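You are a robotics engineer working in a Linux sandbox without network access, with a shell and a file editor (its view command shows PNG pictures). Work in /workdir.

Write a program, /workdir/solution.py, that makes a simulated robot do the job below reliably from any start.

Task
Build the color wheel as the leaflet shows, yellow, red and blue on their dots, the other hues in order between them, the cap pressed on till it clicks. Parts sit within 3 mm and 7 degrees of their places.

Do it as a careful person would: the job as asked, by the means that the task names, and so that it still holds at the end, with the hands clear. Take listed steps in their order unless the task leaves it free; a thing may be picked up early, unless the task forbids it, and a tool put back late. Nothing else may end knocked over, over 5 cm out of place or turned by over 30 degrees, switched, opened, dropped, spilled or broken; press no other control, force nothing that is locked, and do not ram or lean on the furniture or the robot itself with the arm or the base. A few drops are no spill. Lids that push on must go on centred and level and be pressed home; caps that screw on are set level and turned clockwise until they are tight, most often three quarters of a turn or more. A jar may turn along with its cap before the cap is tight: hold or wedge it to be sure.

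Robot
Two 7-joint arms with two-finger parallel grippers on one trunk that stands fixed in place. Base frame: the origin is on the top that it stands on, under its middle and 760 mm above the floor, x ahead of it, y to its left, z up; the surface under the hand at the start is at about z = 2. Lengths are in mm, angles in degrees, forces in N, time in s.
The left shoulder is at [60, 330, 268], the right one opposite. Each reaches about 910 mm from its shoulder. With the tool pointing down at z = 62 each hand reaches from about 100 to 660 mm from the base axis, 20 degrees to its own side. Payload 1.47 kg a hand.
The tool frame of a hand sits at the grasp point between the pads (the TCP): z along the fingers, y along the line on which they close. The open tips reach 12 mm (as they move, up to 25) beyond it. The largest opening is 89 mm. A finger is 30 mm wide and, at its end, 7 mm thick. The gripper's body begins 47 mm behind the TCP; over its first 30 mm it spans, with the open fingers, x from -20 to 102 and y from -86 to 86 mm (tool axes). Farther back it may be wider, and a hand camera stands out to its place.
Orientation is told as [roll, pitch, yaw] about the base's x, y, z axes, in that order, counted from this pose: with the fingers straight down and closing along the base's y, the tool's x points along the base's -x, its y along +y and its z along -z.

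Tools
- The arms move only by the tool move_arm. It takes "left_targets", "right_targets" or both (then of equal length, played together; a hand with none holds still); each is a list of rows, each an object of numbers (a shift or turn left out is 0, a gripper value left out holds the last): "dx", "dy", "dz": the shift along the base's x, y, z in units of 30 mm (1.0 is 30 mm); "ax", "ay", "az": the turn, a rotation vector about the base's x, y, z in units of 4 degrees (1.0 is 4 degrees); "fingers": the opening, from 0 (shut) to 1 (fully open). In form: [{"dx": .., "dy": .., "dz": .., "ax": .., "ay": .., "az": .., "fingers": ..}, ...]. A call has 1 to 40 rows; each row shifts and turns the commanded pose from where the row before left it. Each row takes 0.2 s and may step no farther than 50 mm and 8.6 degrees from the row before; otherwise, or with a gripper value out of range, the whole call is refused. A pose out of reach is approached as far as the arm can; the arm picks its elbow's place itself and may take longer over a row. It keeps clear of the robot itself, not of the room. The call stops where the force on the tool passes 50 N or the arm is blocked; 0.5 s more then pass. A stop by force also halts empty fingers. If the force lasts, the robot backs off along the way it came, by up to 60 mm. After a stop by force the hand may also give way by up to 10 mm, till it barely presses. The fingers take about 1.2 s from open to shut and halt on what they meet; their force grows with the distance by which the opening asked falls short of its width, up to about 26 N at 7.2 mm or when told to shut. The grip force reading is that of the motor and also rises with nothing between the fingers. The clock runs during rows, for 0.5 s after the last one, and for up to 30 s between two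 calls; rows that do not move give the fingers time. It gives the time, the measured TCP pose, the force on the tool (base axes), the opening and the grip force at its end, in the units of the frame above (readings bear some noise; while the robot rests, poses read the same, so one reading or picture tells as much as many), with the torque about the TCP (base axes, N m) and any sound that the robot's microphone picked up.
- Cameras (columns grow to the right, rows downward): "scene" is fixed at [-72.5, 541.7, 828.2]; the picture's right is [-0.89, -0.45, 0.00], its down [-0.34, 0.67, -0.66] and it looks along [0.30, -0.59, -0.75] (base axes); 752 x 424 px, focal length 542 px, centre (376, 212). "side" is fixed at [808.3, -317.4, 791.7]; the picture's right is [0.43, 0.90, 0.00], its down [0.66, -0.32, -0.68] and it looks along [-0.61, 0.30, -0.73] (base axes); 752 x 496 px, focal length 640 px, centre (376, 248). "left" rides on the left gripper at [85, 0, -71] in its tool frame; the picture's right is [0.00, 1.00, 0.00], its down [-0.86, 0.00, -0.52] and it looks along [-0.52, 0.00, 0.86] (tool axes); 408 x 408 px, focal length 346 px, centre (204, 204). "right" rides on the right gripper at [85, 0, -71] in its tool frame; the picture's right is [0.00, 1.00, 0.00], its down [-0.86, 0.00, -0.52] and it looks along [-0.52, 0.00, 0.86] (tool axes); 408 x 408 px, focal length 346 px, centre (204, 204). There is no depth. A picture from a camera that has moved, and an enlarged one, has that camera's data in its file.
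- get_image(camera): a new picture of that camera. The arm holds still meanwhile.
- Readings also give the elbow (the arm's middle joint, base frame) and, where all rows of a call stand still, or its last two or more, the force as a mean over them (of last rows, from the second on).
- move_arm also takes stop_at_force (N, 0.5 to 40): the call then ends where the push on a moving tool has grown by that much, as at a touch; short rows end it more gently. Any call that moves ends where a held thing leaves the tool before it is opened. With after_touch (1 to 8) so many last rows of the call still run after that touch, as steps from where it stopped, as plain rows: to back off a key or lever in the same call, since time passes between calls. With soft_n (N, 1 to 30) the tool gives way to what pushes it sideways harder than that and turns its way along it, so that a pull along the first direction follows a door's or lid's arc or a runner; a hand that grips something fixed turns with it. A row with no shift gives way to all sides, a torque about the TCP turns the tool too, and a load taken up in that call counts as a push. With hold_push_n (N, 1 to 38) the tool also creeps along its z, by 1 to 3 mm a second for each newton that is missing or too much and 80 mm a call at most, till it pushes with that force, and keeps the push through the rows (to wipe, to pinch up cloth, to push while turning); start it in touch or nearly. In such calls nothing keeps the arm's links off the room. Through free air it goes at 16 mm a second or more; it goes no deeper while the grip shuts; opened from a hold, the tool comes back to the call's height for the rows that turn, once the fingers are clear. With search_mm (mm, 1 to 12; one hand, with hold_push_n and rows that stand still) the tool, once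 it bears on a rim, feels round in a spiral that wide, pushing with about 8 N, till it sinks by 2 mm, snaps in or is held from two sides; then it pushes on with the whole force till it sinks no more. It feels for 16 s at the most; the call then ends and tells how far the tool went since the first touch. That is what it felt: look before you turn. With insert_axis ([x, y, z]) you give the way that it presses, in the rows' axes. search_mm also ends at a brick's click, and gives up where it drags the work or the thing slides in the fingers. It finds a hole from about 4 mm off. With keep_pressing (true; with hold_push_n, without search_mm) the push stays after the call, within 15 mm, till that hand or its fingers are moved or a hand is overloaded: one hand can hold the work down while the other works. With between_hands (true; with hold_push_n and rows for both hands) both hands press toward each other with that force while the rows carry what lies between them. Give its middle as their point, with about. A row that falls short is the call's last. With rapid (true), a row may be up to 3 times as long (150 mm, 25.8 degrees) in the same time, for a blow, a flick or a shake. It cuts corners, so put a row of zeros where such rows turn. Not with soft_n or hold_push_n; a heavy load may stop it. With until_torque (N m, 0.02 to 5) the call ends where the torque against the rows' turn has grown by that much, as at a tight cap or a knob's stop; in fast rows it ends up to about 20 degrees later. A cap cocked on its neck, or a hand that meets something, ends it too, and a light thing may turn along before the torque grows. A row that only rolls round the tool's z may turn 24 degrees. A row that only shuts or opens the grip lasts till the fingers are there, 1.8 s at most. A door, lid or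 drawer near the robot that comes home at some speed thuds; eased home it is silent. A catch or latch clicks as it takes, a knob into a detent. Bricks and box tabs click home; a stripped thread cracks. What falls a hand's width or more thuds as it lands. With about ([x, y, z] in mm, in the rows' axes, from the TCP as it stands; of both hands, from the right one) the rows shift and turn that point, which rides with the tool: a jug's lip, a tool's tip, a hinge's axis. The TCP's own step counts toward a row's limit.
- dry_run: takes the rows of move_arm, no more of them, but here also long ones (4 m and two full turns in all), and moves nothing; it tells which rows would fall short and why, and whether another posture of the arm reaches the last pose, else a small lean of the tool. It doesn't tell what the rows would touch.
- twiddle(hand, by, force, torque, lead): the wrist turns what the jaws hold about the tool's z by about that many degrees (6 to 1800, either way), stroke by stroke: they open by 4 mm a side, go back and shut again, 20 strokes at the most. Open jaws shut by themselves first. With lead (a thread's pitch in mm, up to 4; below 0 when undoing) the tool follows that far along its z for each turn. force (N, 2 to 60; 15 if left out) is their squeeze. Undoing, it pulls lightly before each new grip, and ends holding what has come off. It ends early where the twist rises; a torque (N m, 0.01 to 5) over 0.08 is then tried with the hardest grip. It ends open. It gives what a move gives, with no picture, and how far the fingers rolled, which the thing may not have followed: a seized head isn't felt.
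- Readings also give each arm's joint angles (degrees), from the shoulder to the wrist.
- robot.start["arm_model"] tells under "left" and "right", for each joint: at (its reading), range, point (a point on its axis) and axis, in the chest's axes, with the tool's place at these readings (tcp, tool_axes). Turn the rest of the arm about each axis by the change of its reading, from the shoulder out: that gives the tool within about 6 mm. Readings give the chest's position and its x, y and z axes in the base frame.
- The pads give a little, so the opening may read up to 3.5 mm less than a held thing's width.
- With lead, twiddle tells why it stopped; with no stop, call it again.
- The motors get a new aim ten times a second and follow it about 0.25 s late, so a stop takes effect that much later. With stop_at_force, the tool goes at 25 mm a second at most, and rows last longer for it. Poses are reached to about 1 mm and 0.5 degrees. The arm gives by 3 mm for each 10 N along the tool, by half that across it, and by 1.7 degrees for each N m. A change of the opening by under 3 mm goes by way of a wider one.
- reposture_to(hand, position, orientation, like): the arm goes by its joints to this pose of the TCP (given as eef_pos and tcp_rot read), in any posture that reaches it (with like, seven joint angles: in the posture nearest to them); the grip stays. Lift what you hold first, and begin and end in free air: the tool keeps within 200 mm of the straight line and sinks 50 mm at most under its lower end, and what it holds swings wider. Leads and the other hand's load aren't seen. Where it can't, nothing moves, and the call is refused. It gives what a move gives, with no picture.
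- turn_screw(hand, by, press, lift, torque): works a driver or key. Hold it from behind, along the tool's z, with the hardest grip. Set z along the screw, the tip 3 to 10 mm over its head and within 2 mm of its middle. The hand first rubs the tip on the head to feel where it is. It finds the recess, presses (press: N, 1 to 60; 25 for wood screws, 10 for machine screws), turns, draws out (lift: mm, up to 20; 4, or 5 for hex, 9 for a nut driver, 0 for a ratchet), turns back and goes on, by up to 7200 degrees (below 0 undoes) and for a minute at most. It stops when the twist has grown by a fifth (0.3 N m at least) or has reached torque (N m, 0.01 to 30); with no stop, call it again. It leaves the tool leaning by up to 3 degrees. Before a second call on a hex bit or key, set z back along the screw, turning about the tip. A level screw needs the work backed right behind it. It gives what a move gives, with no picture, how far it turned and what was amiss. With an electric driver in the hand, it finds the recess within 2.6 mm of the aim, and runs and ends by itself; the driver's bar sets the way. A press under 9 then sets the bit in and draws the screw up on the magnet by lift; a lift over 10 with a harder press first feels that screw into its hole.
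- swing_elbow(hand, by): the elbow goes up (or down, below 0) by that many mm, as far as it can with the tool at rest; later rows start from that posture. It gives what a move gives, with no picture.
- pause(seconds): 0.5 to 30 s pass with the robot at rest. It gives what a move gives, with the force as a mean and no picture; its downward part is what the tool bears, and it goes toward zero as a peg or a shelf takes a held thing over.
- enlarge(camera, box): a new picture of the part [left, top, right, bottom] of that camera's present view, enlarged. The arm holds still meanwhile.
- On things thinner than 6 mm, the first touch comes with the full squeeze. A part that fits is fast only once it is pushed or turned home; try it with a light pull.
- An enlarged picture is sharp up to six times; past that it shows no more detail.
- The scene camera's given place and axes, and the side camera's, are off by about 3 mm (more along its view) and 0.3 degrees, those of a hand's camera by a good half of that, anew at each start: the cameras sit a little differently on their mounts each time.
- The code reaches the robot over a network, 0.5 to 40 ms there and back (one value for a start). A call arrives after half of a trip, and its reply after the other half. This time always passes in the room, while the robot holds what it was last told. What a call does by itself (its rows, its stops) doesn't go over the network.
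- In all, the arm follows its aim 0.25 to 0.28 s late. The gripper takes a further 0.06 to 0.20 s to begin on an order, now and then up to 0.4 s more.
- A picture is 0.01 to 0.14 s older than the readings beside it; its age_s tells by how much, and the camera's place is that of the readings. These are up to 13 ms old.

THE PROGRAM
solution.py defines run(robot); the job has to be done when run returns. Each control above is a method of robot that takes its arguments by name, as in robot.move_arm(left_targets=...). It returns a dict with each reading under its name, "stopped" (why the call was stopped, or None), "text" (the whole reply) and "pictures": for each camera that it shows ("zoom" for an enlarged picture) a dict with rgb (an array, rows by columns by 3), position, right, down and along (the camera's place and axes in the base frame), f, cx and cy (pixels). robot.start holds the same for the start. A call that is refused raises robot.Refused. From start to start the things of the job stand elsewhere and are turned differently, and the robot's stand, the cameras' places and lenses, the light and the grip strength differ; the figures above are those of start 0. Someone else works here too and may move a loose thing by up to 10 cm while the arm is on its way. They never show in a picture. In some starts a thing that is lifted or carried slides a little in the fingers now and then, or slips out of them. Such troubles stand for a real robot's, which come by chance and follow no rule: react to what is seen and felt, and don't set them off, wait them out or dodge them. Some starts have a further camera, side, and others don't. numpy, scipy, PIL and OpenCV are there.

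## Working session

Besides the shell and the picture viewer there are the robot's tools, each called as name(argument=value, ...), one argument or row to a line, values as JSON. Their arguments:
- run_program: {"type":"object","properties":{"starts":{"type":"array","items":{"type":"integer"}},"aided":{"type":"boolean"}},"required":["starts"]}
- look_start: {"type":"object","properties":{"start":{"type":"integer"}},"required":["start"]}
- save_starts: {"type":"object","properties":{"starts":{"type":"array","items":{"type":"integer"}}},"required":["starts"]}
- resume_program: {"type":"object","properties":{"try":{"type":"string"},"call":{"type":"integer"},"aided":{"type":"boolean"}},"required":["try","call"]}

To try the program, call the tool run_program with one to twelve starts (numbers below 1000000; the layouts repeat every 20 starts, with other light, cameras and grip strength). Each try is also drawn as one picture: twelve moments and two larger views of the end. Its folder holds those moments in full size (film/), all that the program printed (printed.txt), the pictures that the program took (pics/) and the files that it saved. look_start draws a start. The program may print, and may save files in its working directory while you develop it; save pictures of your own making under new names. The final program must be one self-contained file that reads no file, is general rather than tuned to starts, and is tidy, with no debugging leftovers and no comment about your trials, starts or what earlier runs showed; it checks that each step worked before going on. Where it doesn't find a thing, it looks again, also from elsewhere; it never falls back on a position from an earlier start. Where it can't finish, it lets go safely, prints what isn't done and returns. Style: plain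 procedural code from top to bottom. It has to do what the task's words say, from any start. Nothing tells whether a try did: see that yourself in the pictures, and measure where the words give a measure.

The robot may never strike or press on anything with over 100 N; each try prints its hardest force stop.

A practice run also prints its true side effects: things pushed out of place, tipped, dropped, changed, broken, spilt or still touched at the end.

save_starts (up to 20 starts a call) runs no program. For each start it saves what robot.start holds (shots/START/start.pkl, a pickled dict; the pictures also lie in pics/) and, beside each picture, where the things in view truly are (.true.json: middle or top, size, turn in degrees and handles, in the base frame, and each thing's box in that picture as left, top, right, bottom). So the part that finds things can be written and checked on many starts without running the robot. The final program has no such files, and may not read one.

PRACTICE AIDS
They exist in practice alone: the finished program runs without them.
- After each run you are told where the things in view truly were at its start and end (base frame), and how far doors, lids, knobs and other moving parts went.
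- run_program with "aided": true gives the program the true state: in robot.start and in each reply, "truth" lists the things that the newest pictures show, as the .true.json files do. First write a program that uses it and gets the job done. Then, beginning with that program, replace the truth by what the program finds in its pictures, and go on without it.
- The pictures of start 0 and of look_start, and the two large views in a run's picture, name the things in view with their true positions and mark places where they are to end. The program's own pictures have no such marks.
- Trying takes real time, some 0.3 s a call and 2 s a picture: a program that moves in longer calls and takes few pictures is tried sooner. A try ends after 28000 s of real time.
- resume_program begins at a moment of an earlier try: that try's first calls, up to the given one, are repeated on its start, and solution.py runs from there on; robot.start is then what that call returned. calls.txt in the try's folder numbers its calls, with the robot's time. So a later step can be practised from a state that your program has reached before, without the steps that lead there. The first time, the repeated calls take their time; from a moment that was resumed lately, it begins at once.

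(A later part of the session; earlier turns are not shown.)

```bash
cd /workdir && cat src/p0_head.py src/p1_shapes.py src/p2_vision.py
```

```text
"""Builds the color wheel: center pieces, twelve tiles, collar, pointer and cap.

Every part is located by fitting its shape to hand-camera pictures, measured again in the fingers over its
place, lowered by touch and checked once it is let go. Lengths are in mm, angles in degrees, forces in N.
"""
import collections
import itertools

import cv2
import numpy as np
from scipy.spatial import ConvexHull
from scipy.spatial.transform import Rotation


# ---------------------------------------------------------------- frames

def frame(axes=np.eye(3), origin=(0, 0, 0)):
    pose = np.eye(4)
    pose[:3, :3], pose[:3, 3] = axes, origin
    return pose


def shift(x=0, y=0, z=0):
    return frame(origin=(x, y, z))


def turn(x=0, y=0, z=0):
    return frame(Rotation.from_rotvec([x, y, z], degrees=True).as_matrix())


def inverse(pose):
    return np.linalg.inv(pose)


def place(pose, points):
    """Points given in a frame (or in a stack of frames), as seen from outside it."""
    return np.asarray(points, float) @ np.swapaxes(pose[..., :3, :3], -1, -2) + pose[..., None, :3, 3]


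def twist(pose):
    """The shift and the rotation vector of a pose."""
    return np.r_[pose[:3, 3], Rotation.from_matrix(pose[:3, :3]).as_rotvec(degrees=True)]


def untwist(six):
    return shift(*six[:3]) @ turn(*six[3:])


def tilt(pose):
    return np.degrees(np.arccos(np.clip(pose[..., 2, 2], -1, 1)))


def unit(vectors):
    return vectors / (np.linalg.norm(vectors, axis=-1, keepdims=True) + 1e-12)


# ---------------------------------------------------------------- shapes of the kit

def circle(radius, sides=24, phase=0.0):
    angle = np.radians(phase + np.arange(sides) * 360 / sides)
    return radius * np.c_[np.cos(angle), np.sin(angle)]


def mirrored(half):
    """A counterclockwise outline from its half at positive y."""
    return np.array(half + [(x, -y) for x, y in half[::-1] if y], float)


def solid(outline, *levels):
    """The corners of a convex solid: an outline at several heights, each drawn in by some mm."""
    side = unit(np.roll(outline, -1, 0) - outline)
    inward = np.c_[-side[:, 1], side[:, 0]]
    before = np.roll(inward, 1, 0)
    mitre = (inward + before) / (1 + (inward * before).sum(1, keepdims=True))
    return np.concatenate([np.c_[outline + inset * mitre, np.full(len(outline), z)] for z, inset in levels])


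def box(xs, ys, zs):
    return np.array(list(itertools.product(xs, ys, zs)), float)


def faces(corners):
    return np.unique(ConvexHull(corners).equations.round(4), axis=0)


def edge_samples(start, end, normal_a, normal_b, spacing):
    """Rows of: point, piece of edge, and the normals of the two faces that meet there."""
    count = max(1, round(np.linalg.norm(end - start) / spacing))
    piece = (end - start) / count
    return [np.r_[start + (i + .5) * piece, piece, normal_a, normal_b] for i in range(count)]


def shape(solids, marks=(), spacing=2.0):
    """A thing made of convex solids; marks are further edges on it: (outline, height, +1 facing up or -1 down)."""
    rows, sharp = [], []
    for corners in solids:
        hull = ConvexHull(corners)
        for i, j in zip(np.repeat(np.arange(len(hull.simplices)), 3), hull.neighbors.ravel()):
            a, b = hull.equations[i, :3], hull.equations[j, :3]
            if i < j and a @ b < .9995:
                start, end = corners[np.intersect1d(hull.simplices[i], hull.simplices[j])]
                samples = edge_samples(start, end, a, b, spacing)
                rows += samples
                sharp += [a @ b < .5] * len(samples)
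    for outline, z, facing in marks:
        rim = np.c_[outline, np.full(len(outline), z)]
        for start, end in zip(rim, np.roll(rim, 1, 0)):
            samples = edge_samples(start, end, (0, 0, facing), (0, 0, facing), spacing)
            rows += samples
            sharp += [True] * len(samples)
    corners = np.concatenate(solids)
    return {'edges': np.array(rows).reshape(-1, 4, 3), 'sharp': np.array(sharp), 'solids': solids,
            'faces': [faces(s) for s in solids], 'corners': corners[ConvexHull(corners).vertices]}


def plate(half):
    return solid(mirrored(half), (0, 1), (1, 0), (8.2, 0), (8.9, .7))


# A part's frame: z up from its bottom, through its knob or hole; x outward once it is in the wheel.
FLOOR, RIM, PIN_TOP, INNER, OUTER = 18.0, 23.1, 66.0, 30.1, 67.2
RIM_OUTLINE = circle(89.8 / np.cos(np.radians(15)), 12, 15)
BASE_BODY = solid(RIM_OUTLINE, (0, 0), (RIM, 0))
ROUND_KNOB = solid(circle(6.1), (8, 0), (24.3, 0), (25, .7))
SQUARE_KNOB = solid(mirrored([(5.75, 5.75), (-5.75, 5.75)]), (8, 0), (21.6, 0), (22.3, .7))
TILE = plate([(14.95, 20.1), (-14.95, 12.1)])
BLADE = mirrored([(61, .1), (8, 6.15)])
SHAPES = {
    'center': shape([plate([(18.5, 13.0), (5.4, 35.7), (-4.4, 41.2), (-18.95, 16.05)]), ROUND_KNOB]),
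    'round tile': shape([TILE, ROUND_KNOB]),
    'square tile': shape([TILE, SQUARE_KNOB]),
    'collar': shape([solid(circle(8.45), (.4, 0), (23.6, 0))], [(circle(4.4), 23.7, 1), (circle(4.4), .3, -1)]),
    'pointer': shape([solid(circle(10.8), (.2, 0), (10.8, 0))] + [solid(s * BLADE, (4.3, 0), (6.7, 0)) for s in (1, -1)]),
    'cap': shape([solid(circle(8), (0, 0), (12.1, 0), (15.1, 1.4))], [(circle(6.6), 15.1, 1), (circle(4.2), -.01, -1)]),
}
BASE = shape([solid(circle(3.85), (RIM, 0), (PIN_TOP - 2, 0), (PIN_TOP, 2))],
             [(RIM_OUTLINE, RIM, 1), (circle(9.5), RIM - .2, 1)]
             + [(circle(9.4, 16) + r * way, FLOOR + .2, 1) for way in circle(1, 3) for r in (INNER, OUTER)], 3.5)
TRAY = shape([box((-89.7, 89.7), (-112.7, 112.7), (-8, 0))], spacing=5)

# Hue, its spread, least and most saturation; for a gray, +1 if it is lighter than what is round it and -1 if darker.
Paint = collections.namedtuple('Paint', 'hue spread least most shade', defaults=(2, 0))
BROWN, BLACK, WHITE = Paint(25, 8, .27, .75), Paint(0, 999, -1, .3, -1), Paint(0, 999, -1, .3, 1)
# Clockwise round the wheel from the yellow dot.
PAINTS = {'yellow': Paint(54.5, 9, .5), 'amber': Paint(39, 7.5, .58), 'orange': Paint(23, 6, .58),
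          'vermilion': Paint(11.5, 5, .55), 'red': Paint(0, 7, .48), 'magenta': Paint(331, 15, .4),
          'violet': Paint(274, 16, .3), 'indigo': Paint(245, 13, .3), 'blue': Paint(220, 12, .42),
          'teal': Paint(181, 18, .36), 'green': Paint(128, 22, .36), 'lime': Paint(84, 16, .48)}
# The base's red, green and blue, as shares of their mean.
WOOD = np.array([1.17, 1.06, .77])


def new_part(name, kind, paint, home):
    return {'name': name, 'kind': kind, 'shape': SHAPES[kind], 'paint': paint, 'home': home, 'pose': None,
            'views': [], 'done': False, 'on_pin': not home[:2, 3].any()}


def kit():
    """The parts in the leaflet's order, each with its place in the base's frame."""
    def pocket(hue, radius):
        return turn(z=-30 * list(PAINTS).index(hue)) @ shift(radius, 0, FLOOR)

    primaries, secondaries = ['blue', 'red', 'yellow'], ['green', 'violet', 'orange']
    tertiaries = ['lime', 'teal', 'indigo', 'magenta', 'vermilion', 'amber']
    return ([new_part(hue + ' center piece', 'center', PAINTS[hue], pocket(hue, INNER)) for hue in primaries]
            + [new_part(hue + ' tile', 'round tile', PAINTS[hue], pocket(hue, OUTER)) for hue in primaries + secondaries]
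            + [new_part(hue + ' tile', 'square tile', PAINTS[hue], pocket(hue, OUTER)) for hue in tertiaries]
            + [new_part('collar', 'collar', BROWN, shift(z=RIM)),
               new_part('pointer', 'pointer', BLACK, shift(z=RIM + 24)),
               new_part('cap', 'cap', WHITE, shift(z=RIM + 35))])


# ---------------------------------------------------------------- fitting shapes to pictures

TABLE, TRAY_TOP = 1.8, 10.0
MOUNT, GAIN = {}, {}


def camera_given(picture):
    u, _, v = np.linalg.svd(np.array([picture['right'], picture['down'], picture['along']], float).T)
    return frame(u @ v, picture['position'])


def make_view(picture, hand, tool, width):
    """A hand camera's picture, with the fingers that hide part of it."""
    fingers = [box((-half, half), (s * (width / 2 - .3), s * (width / 2 + out)), (-60, fingertip(width) - back))
               for s in (-1, 1) for half, out, back in ((15.5, 7.5, 0), (10, 13.5, 12.5), (15, 52, 38))]
    view = {'rgb': cv2.GaussianBlur((picture['rgb'] * GAIN[hand] / 255).astype(np.float32), (0, 0), .7), 'hand': hand,
            'tool': tool, 'f': picture['f'], 'centre': np.array([picture['cx'], picture['cy']]) - .5,
            'fingers': [moved_faces(tool, faces(f)) for f in fingers]}
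    size = view['rgb'].shape[1::-1]
    grid = np.stack(np.meshgrid(*[(np.arange(68) + .5) * n / 68 - .5 for n in size]), -1).reshape(-1, 2)
    hidden = crosses(np.tile(camera(view)[:3, 3], (len(grid), 1)), 300 * rays(view, grid), view['fingers'])
    view['clear'] = cv2.resize(1 - hidden.reshape(68, 68).astype(np.float32), size)
    return view


def fingertip(width):
    """How far the tips reach beyond the tool's point at this opening."""
    return np.interp(width, (0, 30, 50, 70, 89), (25, 25, 23, 19, 12))


def moved_faces(pose, planes):
    normals = planes[:, :3] @ pose[:3, :3].T
    return np.c_[normals, planes[:, 3] - normals @ pose[:3, 3]]


def camera(view):
    return view['tool'] @ MOUNT[view['hand']]


def project(view, points):
    """Pixels and depths of points."""
    local = place(inverse(camera(view)), points)
    depth = np.maximum(local[..., 2], 1e-3)
    return view['centre'] + view['f'] * local[..., :2] / depth[..., None], depth


def rays(view, pixels):
    flat = (np.asarray(pixels, float) - view['centre']) / view['f']
    return np.concatenate([flat, np.ones(flat.shape[:-1] + (1,))], -1) @ camera(view)[:3, :3].T


def in_picture(view, pixels, margin=0):
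    return ((pixels >= margin) & (pixels <= np.array(view['rgb'].shape[1::-1]) - 1 - margin)).all(-1)


def pick(image, pixels):
    """The image's values at a two-dimensional array of pixels."""
    return cv2.remap(image, pixels.astype(np.float32), None, cv2.INTER_LINEAR, borderMode=cv2.BORDER_REPLICATE)


def crosses(starts, steps, solids):
    """Which of the segments pass through one of the solids, given by their faces."""
    hit = np.zeros(len(starts), bool)
    for planes in solids:
        height, rate = starts @ planes[:, :3].T + planes[:, 3], steps @ planes[:, :3].T
        at = -height / np.where(rate == 0, 1e-12, rate)
        hit |= np.where(rate < 0, at, 0).max(1, initial=0) < np.where(rate >= 0, at, 1).min(1, initial=1)
    return hit


def likeness(paint, rgb):
    """From 0 to 1: how well colors match a paint's hue and saturation."""
    hsv = cv2.cvtColor(rgb, cv2.COLOR_RGB2HSV)
    off = np.abs((hsv[..., 0] - paint.hue + 180) % 360 - 180)
    return (np.clip(2 - 1.5 * off / paint.spread, 0, 1) * np.clip((hsv[..., 1] - paint.least) / .1 + .5, 0, 1)
            * np.clip((paint.most - hsv[..., 1]) / .1 + .5, 0, 1))


def visible_edges(view, form, pose, others=()):
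    """The edge samples that a view shows: points, pieces of edge, outward directions, and which are outline."""
    point, piece, a, b = form['edges'].transpose(1, 0, 2)
    eye = camera(view)[:3, 3]
    back = place(inverse(pose), [eye]) - point
    front_a, front_b = (a * back).sum(1) > 0, (b * back).sum(1) > 0
    contour = front_a != front_b
    keep = contour | (front_a & front_b & form['sharp'])
    keep &= in_picture(view, project(view, place(pose, point))[0], 4)
    point, piece, back, contour = point[keep], piece[keep], back[keep], contour[keep]
    outward = unit(np.cross(piece, back))
    outward *= np.where((outward * (a + b)[keep]).sum(1) < 0, -1, 1)[:, None]
    beside = point + .3 * outward * contour[:, None] + .3 * unit(back)
    world = place(pose, point)
    keep = ~crosses(beside, back, form['faces']) & ~crosses(world, eye - world, view['fingers'] + list(others))
    outline = contour & ~crosses(beside, -back, form['faces'])
    return world[keep], piece[keep] @ pose[:3, :3].T, outward[keep] @ pose[:3, :3].T, outline[keep]


def match_edges(view, form, pose, paint, reach, others=()):
    """Looks across each visible edge, up to reach mm, for the nearest clear step in color.

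    Gives the points, their outward directions, the mm that they are off, the step's strength from 0 to 1,
    the length of edge that each stands for, and the size of a pixel there."""
    point, piece, outward, outline = visible_edges(view, form, pose, others)
    if len(point) == 0:
        return None
    pixel, depth = project(view, point)
    grain = depth / view['f']
    span = np.maximum(reach, 2 * grain)
    steps = np.linspace(-1.5, 1.5, 37)
    across = project(view, point + outward)[0] - pixel
    line = pixel[:, None] + (span[:, None] * steps)[..., None] * across[:, None]
    lag = (np.maximum(grain, span / 12)[:, None] * across)[:, None]
    inner, outer = pick(view['rgb'], line - lag), pick(view['rgb'], line + lag)
    change = outer - inner
    change -= .55 * change.mean(2, keepdims=True)
    step = np.linalg.norm(change, axis=2) / ((inner + outer).mean((1, 2))[:, None] + .08)
    gate = np.ones_like(step)
    if paint:
        paint = paint._replace(spread=1.7 * paint.spread, least=paint.least - .05, most=paint.most + .05)
        inside, outside = pick(view['rgb'], line - 2 * lag), pick(view['rgb'], line + 2 * lag)
        tint = np.linalg.norm(unit(outside + .01) - unit(inside + .01), axis=2)
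        lighter = np.log((inside.mean(2) + .01) / (outside.mean(2) + .01))
        unlike = np.max([1.05 - likeness(paint, outside), tint / .08 - 1, paint.shade * lighter / .1], 0)
        gate = likeness(paint, inside) * np.where(outline[:, None], np.clip(unlike, .25 * (paint.shade > 0), 1), .5)
    peak = (step >= np.roll(step, 1, 1)) & (step > np.roll(step, -1, 1)) & (np.abs(steps) < 1.4)
    strength = gate * step / (step + .03) * peak
    best, rows = (strength * np.sqrt(step) * np.exp(-steps ** 2)).argmax(1), np.arange(len(point))
    left, middle, right = step[rows, best - 1], step[rows, best], step[rows, (best + 1) % 37]
    off = span * (steps[best] + np.clip((left - right) / (2 * (left + right - 2 * middle) - 1e-9), -1, 1) / 12)
    length = np.linalg.norm(np.cross(piece, unit(camera(view)[:3, 3] - point)), axis=1) * np.where(outline, 1, .5)
    return point, outward, off, strength[rows, best], length, grain


def edge_weights(match, reach):
    _, _, off, strength, length, grain = match
    noise = np.hypot(.15, .4 * grain)
    return strength * length / 6 / noise ** 2 / (1 + (off / np.maximum(reach / 2, 1.5 * noise)) ** 2) ** 2


def slopes(match, axes):
    """How far each edge moves outward per mm along and per degree about the axes."""
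    point, outward = match[:2]
    return np.c_[outward @ axes[:3, :3], np.radians(np.cross(point - axes[:3, 3], outward)) @ axes[:3, :3]]


def fit(views, form, pose, paint, play, reaches=(4, 3, 2, 1.5, 1, .7, .7), others=(), axes=None):
    """Moves a shape till its edges meet those in the views. play: how far it may be off, along and about the axes.

    Gives the pose and the share of its visible edges that the views bear out."""
    axes = pose if axes is None else axes
    stiffness, moved, local = np.diag(1 / np.array(play, float) ** 2), np.zeros(6), inverse(axes) @ pose
    share = 0
    for reach in reaches:
        normal, pull, found, total = stiffness.copy(), -stiffness @ moved, 0, 1e-9
        for view in views:
            match = match_edges(view, form, pose, paint, reach, others)
            if match:
                _, _, off, strength, length, grain = match
                slope = slopes(match, axes @ shift(*moved[:3]))
                weighted = slope.T * edge_weights(match, reach)
                normal, pull = normal + weighted @ slope, pull + weighted @ off
                found += (length * np.minimum(1, 1.5 * strength) * np.exp(-(off / np.hypot(.6, grain)) ** 2)).sum()
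                total += length.sum()
        step = np.linalg.solve(normal, pull)
        moved = twist(shift(*(moved[:3] + step[:3])) @ turn(*step[3:]) @ turn(*moved[3:]))
        pose, share = axes @ untwist(moved) @ local, found / total
    return pose, share


def support(views, part, pose, others=()):
    """The share of a part's edges that the views bear out at a pose."""
    return fit(views, part['shape'], pose, part['paint'], [.01] * 6, (1,), others)[1]


def calibrate(views, pose):
    """Fits the base and the small errors of both cameras' mounts together."""
    stiffness = np.diag(1 / np.r_[[20, 20, 1, 2, 2, 20], np.tile([2, 2, 2, .15, .15, .15], 2)] ** 2)
    moved, blocks = np.r_[0, 0, pose[2, 3] - TABLE, np.zeros(15)], {'left': slice(6, 12), 'right': slice(12, 18)}
    for reach in (5, 4, 3, 3, 2, 2, 1.5, 1, 1, .7, .7):
        normal, pull = stiffness.copy(), -stiffness @ moved
        for view in views:
            match = match_edges(view, BASE, pose, None, reach)
            if match:
                slope = np.zeros((len(match[0]), 18))
                slope[:, :6], slope[:, blocks[view['hand']]] = slopes(match, pose), -slopes(match, camera(view))
                weighted = .15 * slope.T * edge_weights(match, reach)
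                normal, pull = normal + weighted @ slope, pull + weighted @ match[2]
        step = np.linalg.solve(normal, pull)
        moved, pose = moved + step, pose @ untwist(step[:6])
        for hand, block in blocks.items():
            MOUNT[hand] = MOUNT[hand] @ untwist(step[block])
    return pose


def balance(views, pose):
    """Takes each camera's color cast out of the views and of all later ones, by the wood of the base at this pose."""
    spots = place(pose, np.c_[circle(OUTER, 12), np.full(12, FLOOR)])
    for hand in GAIN:
        own = [view for view in views if view['hand'] == hand]
        colors = [color for view in own for spot, color in zip(spots, pick(view['rgb'], project(view, spots[None])[0])[0])
                  if sees(view, spot, 5)]
        if len(colors) > 8:
            GAIN[hand] = np.clip(WOOD / np.median(colors / np.mean(colors, 1, keepdims=True), 0), .82, 1.2)
        for view in own:
            view['rgb'] *= GAIN[hand]
```

```bash
cd /workdir && cat src/p3_find.py src/p5_table.py
```

```text
# ---------------------------------------------------------------- finding things

NEAR, FAR, SIDE, PLAN = 50, 470, 700, 2.0
LEAFLET_WIDTH = 430


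def on_level(view, pixels, z):
    eye, ray = camera(view)[:3, 3], rays(view, pixels)
    return eye + ray * ((z - eye[2]) / np.minimum(ray[..., 2:], -1e-3))


def sees(view, point, radius):
    """Whether a level disc lies in the picture and clear of the fingers."""
    pixels = project(view, point + np.c_[circle(radius, 8), np.zeros(8)])[0]
    return in_picture(view, pixels, 2).all() and pick(view['clear'], pixels[None]).min() > .5


def level_grid(z):
    return np.stack(np.meshgrid(np.arange(NEAR, FAR, PLAN), np.arange(-SIDE, SIDE, PLAN), z, indexing='ij'), -1)[:, :, 0]


def top_view(views, grid, images=None):
    """The mean of the views, or of other images of the same, on a grid of points; and where any of them sees it."""
    total, count = np.zeros(grid.shape[:2] + (3,)), np.full(grid.shape[:2] + (1,), 1e-3)
    for view, image in zip(views, images or [view['rgb'] for view in views]):
        pixels = project(view, grid)[0]
        seen = (in_picture(view, pixels, 2) * pick(view['clear'], pixels))[..., None]
        total, count = total + seen * pick(image, pixels), count + seen
    return (total / count).astype(np.float32), count[..., 0] > .5


def shade_steps(colors, axis, length):
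    """The step in color along one axis of a top view, averaged over so many mm along the other."""
    shade, cells = np.log(colors + .05), int(length / PLAN)
    return cv2.blur(np.roll(shade, -2, axis) - np.roll(shade, 2, axis), (1, cells) if axis else (cells, 1))


def find_leaflet(views):
    """The middle of the leaflet's bright foot."""
    grid = level_grid(TABLE)
    colors, seen = top_view(views, grid)
    usable = (cv2.erode(seen.astype(np.uint8), np.ones((7, 1), np.uint8), borderValue=0) > 0) & (grid[..., 0] > 300)
    rise = np.clip(shade_steps(colors, 0, 20).mean(2), -.5, 1) * usable
    return grid.reshape(-1, 3)[cv2.blur(rise, (int(LEAFLET_WIDTH / PLAN), 3)).argmax()]


def find_trays(views, foot):
    """The poses of the two trays before the leaflet, as far as they are found."""
    half_x, half_y = (TRAY['corners'].max(0)[:2] / PLAN).astype(int)
    scores, spots, yaws = [], [], (0, -4, 4, -8, 8)
    for yaw in yaws:
        grid = place(turn(z=yaw), level_grid(TRAY_TOP) - (250, 0, 0)) + (250, 0, 0)
        colors, seen = top_view(views, grid)
        score = -8 * cv2.blur(np.minimum(np.abs(cv2.Laplacian(np.log(colors.mean(2) + .05), -1)), .1), (2 * half_y - 8, 2 * half_x - 8))
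        for axis, half, other in ((0, half_x, half_y), (1, half_y, half_x)):
            step = shade_steps(colors, axis, 2 * other * PLAN)
            step = np.sqrt(np.linalg.norm(step - .7 * step.mean(2, keepdims=True), axis=2))
            score += np.roll(step, half, axis) + np.roll(step, -half, axis)
        whole = cv2.erode(seen.astype(np.uint8), np.ones((2 * half_x + 7, 2 * half_y + 7), np.uint8), borderValue=0)
        scores.append(np.where((whole > 0) & (grid[..., 0] < foot - 90), score, -np.inf))
        spots.append(grid)
    scores, spots, trays = np.array(scores), np.array(spots), []
    for _ in range(2):
        best = np.unravel_index(scores.argmax(), scores.shape)
        pose, share = fit(views, TRAY, shift(*spots[best]) @ turn(z=yaws[best[0]]), None, (15, 15, .01, .001, .001, 3), (6, 4, 3, 2, 1.5))
        trays += [pose] if share > .35 else []
        scores[np.abs(spots[..., 1] - pose[1, 3]) < 300] = -np.inf
    return trays


def find_base(views):
    """The likeliest pose of the base, from its dots or the pieces on them."""
    grid, yaws = level_grid(RIM), range(0, 360, 4)
    paints = [PAINTS[hue]._replace(spread=1.3 * PAINTS[hue].spread) for hue in ('yellow', 'blue', 'red')]
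    painted = [np.dstack([likeness(paint, view['rgb']) for paint in paints]) for view in views]
    maps = cv2.GaussianBlur(top_view(views, grid, painted)[0], (0, 0), 2.5).transpose(2, 0, 1) + .1
    scores = np.array([np.prod([np.roll(one, -np.round(r * way / PLAN).astype(int), (0, 1))
                                for one, way in zip(maps, circle(1, 3, yaw)) for r in (INNER, OUTER)], 0) for yaw in yaws])
    found = []
    for _ in range(4):
        k, i, j = np.unravel_index(scores.argmax(), scores.shape)
        scores[:, np.linalg.norm(grid - grid[i, j], axis=2) < 60] = 0
        found.append(fit([view for view in views if sees(view, grid[i, j], 25)], BASE,
                         shift(*grid[i, j, :2], TABLE) @ turn(z=yaws[k]), None, (20, 20, 2, 1, 1, 10), (8, 6, 5, 4, 3, 2, 2, 1.5)))
    return max(found, key=lambda one: one[1])[0]


def disc(across):
    return cv2.getStructuringElement(cv2.MORPH_ELLIPSE, (int(across / 2) * 2 + 1,) * 2)


def pixel_size(view):
    return np.linalg.norm(on_level(view, view['centre'], 18) - camera(view)[:3, 3]) / view['f']


def presence(view, paint):
    """From 0 to 1 for each pixel: how much it looks like the paint."""
    like = likeness(paint, view['rgb']) * view['clear']
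    if not paint.shade:
        return like
    brush = disc(36 / pixel_size(view))
    if paint.shade > 0:
        light = np.log(view['rgb'].min(2) + .02)
        ring = brush - cv2.erode(brush, disc(3), borderValue=0)
        contrast = cv2.morphologyEx(light, cv2.MORPH_OPEN, disc(7 / pixel_size(view))) - cv2.dilate(light, ring)
        return like * np.clip(contrast / .25, 0, 1)
    light = np.log(view['rgb'].max(2) + .02)
    return like * np.clip((cv2.morphologyEx(light, cv2.MORPH_CLOSE, brush) - light) / .2 - .75, 0, 1)


def blobs(view, part):
    """Patches of about the part's size and color: where each lies, its outline, and whether it is cut off."""
    least, most, thin = {'center': (700, 4200, 12), 'pointer': (300, 1800, 3)}.get(part['kind'], (350, 2000, 10))
    mask = (presence(view, part['paint']) > .5).astype(np.uint8)
    brush = disc(thin / pixel_size(view))
    mask = cv2.morphologyEx(mask, cv2.MORPH_CLOSE, np.ones((3, 3), np.uint8))
    mask &= cv2.dilate(cv2.morphologyEx(mask, cv2.MORPH_OPEN, brush), brush)
    border = cv2.erode((view['clear'] > .5).astype(np.uint8), np.ones((5, 5), np.uint8), borderValue=0) == 0
    found = []
    for contour in cv2.findContours(mask, cv2.RETR_EXTERNAL, cv2.CHAIN_APPROX_NONE)[0]:
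        outline, moments = contour[:, 0], cv2.moments(contour)
        if moments['m00'] > 8:
            point = on_level(view, np.array([moments['m10'], moments['m01']]) / moments['m00'], 18)
            area = moments['m00'] * (project(view, [point])[1][0] / view['f']) ** 2
            if least < area < most and NEAR < point[0] < FAR and abs(point[1]) < SIDE:
                found.append({'view': view, 'point': point, 'outline': outline,
                              'cut': border[outline[:, 1], outline[:, 0]].any()})
    return found


def attitudes():
    """Ways in which a part may lie, in classes from flat to upside down."""
    classes = [[(0, 0)], [(t, a) for t in (13, 26, 40) for a in range(0, 360, 30)],
               [(t, a) for t in (65, 90) for a in range(0, 360, 30)],
               [(t, a) for t in (115, 140) for a in range(0, 360, 30)] + [(180, 0)]]
    return [(Rotation.from_euler('z', [[yaw] for yaw in range(0, 360, 8) for _ in tilts], degrees=True)
             * Rotation.from_euler('zxz', [(-a, t, a) for t, a in tilts] * 45, degrees=True)).as_matrix()
            for tilts in classes]


ATTITUDES = attitudes()


def guesses_from(group, form):
    """For each class of attitude, the poses whose outlines best touch those of the blobs."""
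    normals, offsets = [], []
    for blob in group:
        view, ways = blob['view'], circle(1, 20)
        ends = blob['outline'][(blob['outline'] @ ways.T).argmax(0)] + .5 * ways
        normal = unit(np.cross(rays(view, ends + ways[:, ::-1] * (-1, 1)), rays(view, ends)))
        normals.append(normal)
        offsets.append(normal @ camera(view)[:3, 3])
    normals, offsets = np.concatenate(normals + [[(0, 0, -1)]]), np.concatenate(offsets + [[-6]])
    weights = np.r_[np.ones(len(offsets) - 1), .3]
    guesses = []
    for rank, turns in enumerate(ATTITUDES):
        reach = np.concatenate([((normals @ some) @ form['corners'].T).max(2) for some in np.array_split(turns, 15)])
        origin = np.linalg.lstsq(normals * weights[:, None], ((offsets - reach) * weights).T, rcond=None)[0].T
        miss = (offsets - reach - origin @ normals.T)[:, :-1]
        cost = np.log1p(((miss - np.clip(np.median(miss, 1, keepdims=True), -1, 1)) / 1.5) ** 2).mean(1)
        for _ in range(2 if rank < 2 else 1):
            best = cost.argmin()
            guesses.append((cost[best] + .04 * rank, frame(turns[best], origin[best])))
            cost = np.where((turns * turns[best]).sum((1, 2)) > 2.5, 9, cost)
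    return sorted(guesses, key=lambda guess: guess[0])


def middle(part, pose=None):
    return place(part['pose'] if pose is None else pose, [(0, 0, part['shape']['corners'][:, 2].max() / 2)])[0]


def lowest(part, pose):
    return place(pose, part['shape']['corners'])[:, 2].min()


def settle(views, part, pose, reaches=(3, 2, 1.5, 1, .7, .7), others=()):
    """Fits a part at rest; one that is nearly level is taken to lie flat."""
    axes, flat = frame(origin=middle(part, pose)), (15, 15, 5, .2, .2, 20)
    play = 15, 15, 5, 10, 10, 20
    pose, share = fit(views, part['shape'], pose, part['paint'], play, reaches, others, axes)
    if tilt(pose) < 8:
        level = frame(Rotation.align_vectors([(0, 0, 1)], [pose[:3, 2]])[0].as_matrix() @ pose[:3, :3], pose[:3, 3])
        level, as_good = fit(views, part['shape'], level, part['paint'], flat, reaches[-3:], others)
        if as_good > share - .03:
            pose, share, play = level, as_good, flat
    if part['on_pin']:  # Shade spoils these parts' dull colors, so their bare edges count as much.
        pose, bare = fit(views, part['shape'], pose, None, play, reaches[-3:], others, frame(origin=middle(part, pose)))
        share = min((share + bare) / 2, 2 * share)
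    return pose, share


def footing(part, pose):
    """The mm by which a part would sink into the table, a tray or the base, and by which it would float above them."""
    corners = place(pose, part['shape']['corners'])[:, None] + box((-3, 3), (-3, 3), (0,))
    ground = WORLD['room'][cell_of(corners)]
    ground[ground > TRAY_TOP + 2] = TABLE
    ground[np.linalg.norm(corners[..., :2] - WORLD['base'][:2, 3], axis=-1) < 88] = TABLE + FLOOR
    depth = ground - corners[..., 2]
    return max(depth.min(1).max(), 0), max(-depth.max(), 0)


def misplacement(part, pose):
    """The mm and the degrees by which a pose is off the part's home."""
    home, period = WORLD['base'] @ part['home'], HANDLES[part['kind']].alike
    off = min((inverse(home) @ one for one in alike(part, pose)), key=tilt)
    yaw = (np.degrees(np.arctan2(off[1, 0], off[0, 0])) + period / 2) % period - period / 2
    return np.linalg.norm(off[:3, 3]), max(tilt(off), abs(yaw) * (period > 15))


def at_home(part, pose):
    distance, angle = misplacement(part, pose)
    return distance < 2.4 and angle < 5


def rated(part, pose, share):
    """A pose with the share of edges that bear it out, less if the part would hardly lie so."""
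    if at_home(part, pose):
        return share + .08, pose
    sunk, afloat = footing(part, pose)
    doubt = .06 * (tilt(pose) > 8) + .04 * (tilt(pose) > 55) + .04 * max(sunk - 1.5, 0) + np.clip(.01 * (afloat - 2), 0, .12)
    return (share - doubt) * (afloat < 70), shift(z=sunk) @ pose


def by_outline(views, part, wanted):
    """Places where blobs show what may be a large part, each with the poses that it may have there."""
    left = [blob for view in views for blob in blobs(view, part) if wanted(blob['point'])]
    while left:
        seed = min(left, key=lambda blob: blob['cut'])
        close = [np.linalg.norm(blob['point'] - seed['point']) < 20 for blob in left]
        group, left = list(itertools.compress(left, close)), [b for b, c in zip(left, close) if not c]
        group = [blob for blob in group if not blob['cut']] or group
        if 3 * len(group) >= sum(sees(view, seed['point'], 8) for view in views):
            guesses = guesses_from(group, part['shape'])
            yield seed['point'], [pose for cost, pose in guesses if cost < guesses[0][0] + (1 if part['paint'].shade else .25)]


def by_spot(views, part, wanted):
    """Places where the views agree on a spot of a small round part's color, each with the poses that it may have there."""
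    images = [np.dstack([presence(view, part['paint'])] * 3) for view in views]
    grids = np.array([level_grid(z) for z in (10, 17, 24, 33)])
    means = [top_view(views, grid, images)[0][..., 0] ** 2 for grid in grids]
    scores = np.array([cv2.GaussianBlur(mean, (0, 0), 4 / PLAN) - cv2.GaussianBlur(mean, (0, 0), 14 / PLAN) for mean in means])
    scores *= wanted(grids)
    attitudes = [np.eye(4), turn(y=180)] + [turn(z=yaw) @ turn(y=lean) for lean, step in ((40, 60), (90, 30)) for yaw in range(0, 360, step)]
    least = max(.03, .25 * scores.max())
    for _ in range(6):
        if scores.max() > least:
            point = grids.reshape(-1, 3)[scores.argmax()]
            scores[np.linalg.norm(grids[..., :2] - point[:2], axis=-1) < 16] = 0
            yield point, [shift(*point - middle(part, attitude)) @ attitude for attitude in attitudes]


def sightings(views, part, near=np.zeros(3), within=np.inf, others=()):
    """Where the part may be in the views: (how well it fits, pose), the best first."""
    search, found = by_spot if part['kind'] in ('collar', 'cap') else by_outline, []
    for point, guesses in search(views, part, lambda points: np.linalg.norm(points[..., :2] - near[:2], axis=-1) < within):
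        showing = [view for view in views if sees(view, point, 8)]
        if len(showing) > 1:
            tried = [rated(part, *settle(showing, part, guess, (4, 3, 2, 1.5, 1), others)) for guess in guesses]
            found.append(max(tried, key=lambda one: one[0]))
    return sorted(found, key=lambda one: -one[0])


# ---------------------------------------------------------------- getting to know the table

def slope_beyond(foot):
    """The heights to keep above for a leaflet that leans back from this x."""
    return np.clip(1.9 * (map_cells()[..., 0] - foot), 0, 290).astype(np.float32)


def views_of(hand, point, distance, radius=None, slants=((0, 10), (20, 31))):
    """Views of a point from different sides, one for each group of slants."""
    views = []
    for some in slants:
        view = look(hand, np.array(point, float), distance, views, radius, some)
        views += [view] if view else []
    return views


def survey(distance=390, xs=(255,), ys=(460, 265, 70)):
    """Views of the whole table."""
    WORLD['views'] = [view for hand in ('right', 'left') for y in ys for x in xs
                      for view in views_of(hand, (x, y * SIDES[hand], TRAY_TOP), distance)]
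    return WORLD['views']


def close_survey():
    return survey(270, (170, 310), (540, 420, 300, 180, 60))


def map_room(views):
    """The height map of all but the kit: the leaflet, the trays, and room for the low things round them."""
    foot, middle_y, _ = find_leaflet(views)
    WORLD['trays'] = find_trays(views, foot)
    x, y = map_cells().transpose(2, 0, 1)
    room = np.maximum(bare_room(), np.where(np.abs(y - middle_y) < LEAFLET_WIDTH / 2 + 25, slope_beyond(foot - 8), slope_beyond(foot + 70)))
    if len(WORLD['trays']) < 2:
        WORLD['room'] = np.maximum(room, CLUTTER)
        return
    corners = [place(tray, TRAY['corners']) for tray in WORLD['trays']]
    ys = np.concatenate(corners)[:, 1]
    for tray in corners:
        stamp(room, tray)
    WORLD['room'] = np.where((x > foot - 8) | (y < ys.min() - 12) | (y > ys.max() + 12), np.maximum(room, CLUTTER), room)


def hiding(without=None):
    """The faces of what may hide an edge of a part, or else of the base."""
    solids = [(part['pose'], planes) for part in WORLD['parts'] for planes in part['shape']['faces']
              if part is not without and part['pose'] is not None]
    if without is not None:
        solids += [(WORLD['base'], planes) for planes in [faces(BASE_BODY)] + BASE['faces']]
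    return [moved_faces(pose, planes) for pose, planes in solids]


def set_base(pose):
    """Takes the base to be at this pose, with the parts that are in it."""
    for part in WORLD['parts']:
        if part['done']:
            part['pose'] = pose @ inverse(WORLD['base']) @ part['pose']
    WORLD['base'] = pose


def study_base(hands, *guesses):
    """Tries one way after another to guess the base's pose. Gives close views of it from the first that holds."""
    for guess in guesses:
        set_base(guess())
        centre = place(WORLD['base'], [(0, 0, RIM)])[0]
        close = [view for hand in hands for view in views_of(hand, centre, 215, None, ((0, 10), (45, 55), (15, 31)))]
        shares = [fit([view], BASE, WORLD['base'], None, (5, 5, 2, .5, .5, 4), (6, 4, 3, 2, 1.5, 1, 1), hiding())[1] for view in close]
        if len(shares) > 1 and np.median(shares) > .62:
            return close
    raise Stuck('the base was not found')


def follow_base(hands):
    """Finds the base anew: where it was, else near there, else anywhere. Gives close views of it."""
    last = WORLD['base']
    close = study_base(hands, lambda: last, lambda: find_base(views_of(hands[0], last[:3, 3], 390)), lambda: find_base(survey()))
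    set_base(fit(close, BASE, WORLD['base'], None, (5, 5, .5, .2, .2, 4), (6, 4, 3, 2, 1.5, 1, .7, .7), hiding())[0])
    return close


def nearest_first(point):
    """The hands, the one that is better placed for a point first."""
    return sorted(SIDES, key=lambda hand: np.linalg.norm(tool(hand)[:2, 3] - point[:2]) - point[1] * SIDES[hand])


def taken(part, pose):
    """Whether another part is known to lie there."""
    return any(other is not part and other['pose'] is not None and np.linalg.norm(middle(other) - middle(part, pose)) < 10
               for other in WORLD['parts'])


def close_up(part):
    """How many mm round a part its close views show."""
    return 95 if part['kind'] == 'pointer' else 65


def inspect(part, guess, again=True):
    """Looks closely for a part at and near a pose. Gives how well it fits, its pose and the views."""
    def judged(pose):
        return rated(part, *settle(views, part, pose, others=others))

    def best():
        return max([one for one in found if not taken(part, one[1])], key=lambda one: one[0], default=(0, guess))

    point, views, others, home = middle(part, guess), [], hiding(part), WORLD['base'] @ part['home']
    for hand in nearest_first(point):
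        if len(views) < 2:
            views += views_of(hand, point, 215, close_up(part), ((0, 10), (31, 45)))
    found = [judged(pose) for pose in (guess, home) if np.linalg.norm(middle(part, pose) - point) < 45]
    if best()[0] < .8:
        found += sightings(views, part, point, 80, others)
        found.append(judged(shift(z=-footing(part, best()[1])[1]) @ best()[1]))
    share, pose = best()
    if again and share > .25 and np.linalg.norm((middle(part, pose) - point)[:2]) > 20:
        return inspect(part, pose, False)
    return share, pose, views


def likely_poses(views, part):
    return [pose for share, pose in sightings(views, part) if share > .2 and not taken(part, pose)][:4]


def locate(part):
    """Finds a part: where it was last seen, else where the survey shows it, else in new and closer surveys."""
    best = (0, None, []) if part['pose'] is None else inspect(part, part['pose'])
    for views in (lambda: WORLD['views'], resurvey, close_survey):
        if best[0] > .68:
            break
        for guess in likely_poses(views(), part):
            if best[0] <= .68:
                best = max(best, inspect(part, guess), key=lambda one: one[0])
        if best[0] > .55:
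            break
    if best[0] < .4:
        raise Stuck(f"the {part['name']} was not found")
    _, part['pose'], part['views'] = best


def note_parts(views):
    """Notes where the views show the parts that are still to go in."""
    loose = [part for part in WORLD['parts'] if not part['done']]
    for part in loose:
        part['pose'] = None
    for part in loose:
        part['pose'] = next(iter(likely_poses(views, part)), None)


def resurvey():
    """Looks over the whole table again, for things may have been moved."""
    follow_base(nearest_first(WORLD['base'][:3, 3])[:1])
    note_parts(survey())
    return WORLD['views']


def begin(robot):
    """Maps the table, finds the base and the parts, and corrects the hand cameras."""
    ROBOT.update(link=robot, now=robot.start, arms=robot.start['arm_model'], sounds='',
                 chest=np.array(robot.start['chest position'], float))
    WORLD.update(base=None, parts=kit(), failed=[], room=np.maximum(bare_room(), slope_beyond(350)))
    for hand in SIDES:
        MOUNT[hand], GAIN[hand] = inverse(tool(hand)) @ camera_given(robot.start['pictures'][hand]), np.ones(3)
        drive(hand, [shift(z=max(0, 350 - tool(hand)[2, 3])) @ tool(hand)], rest=0)
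    map_room(survey())
    close = study_base(SIDES, lambda: find_base(WORLD['views']), lambda: find_base(close_survey()))
    set_base(calibrate(close + WORLD['views'], WORLD['base']))
    balance(close + WORLD['views'], WORLD['base'])
    map_room(WORLD['views'])
    note_parts(WORLD['views'])
```

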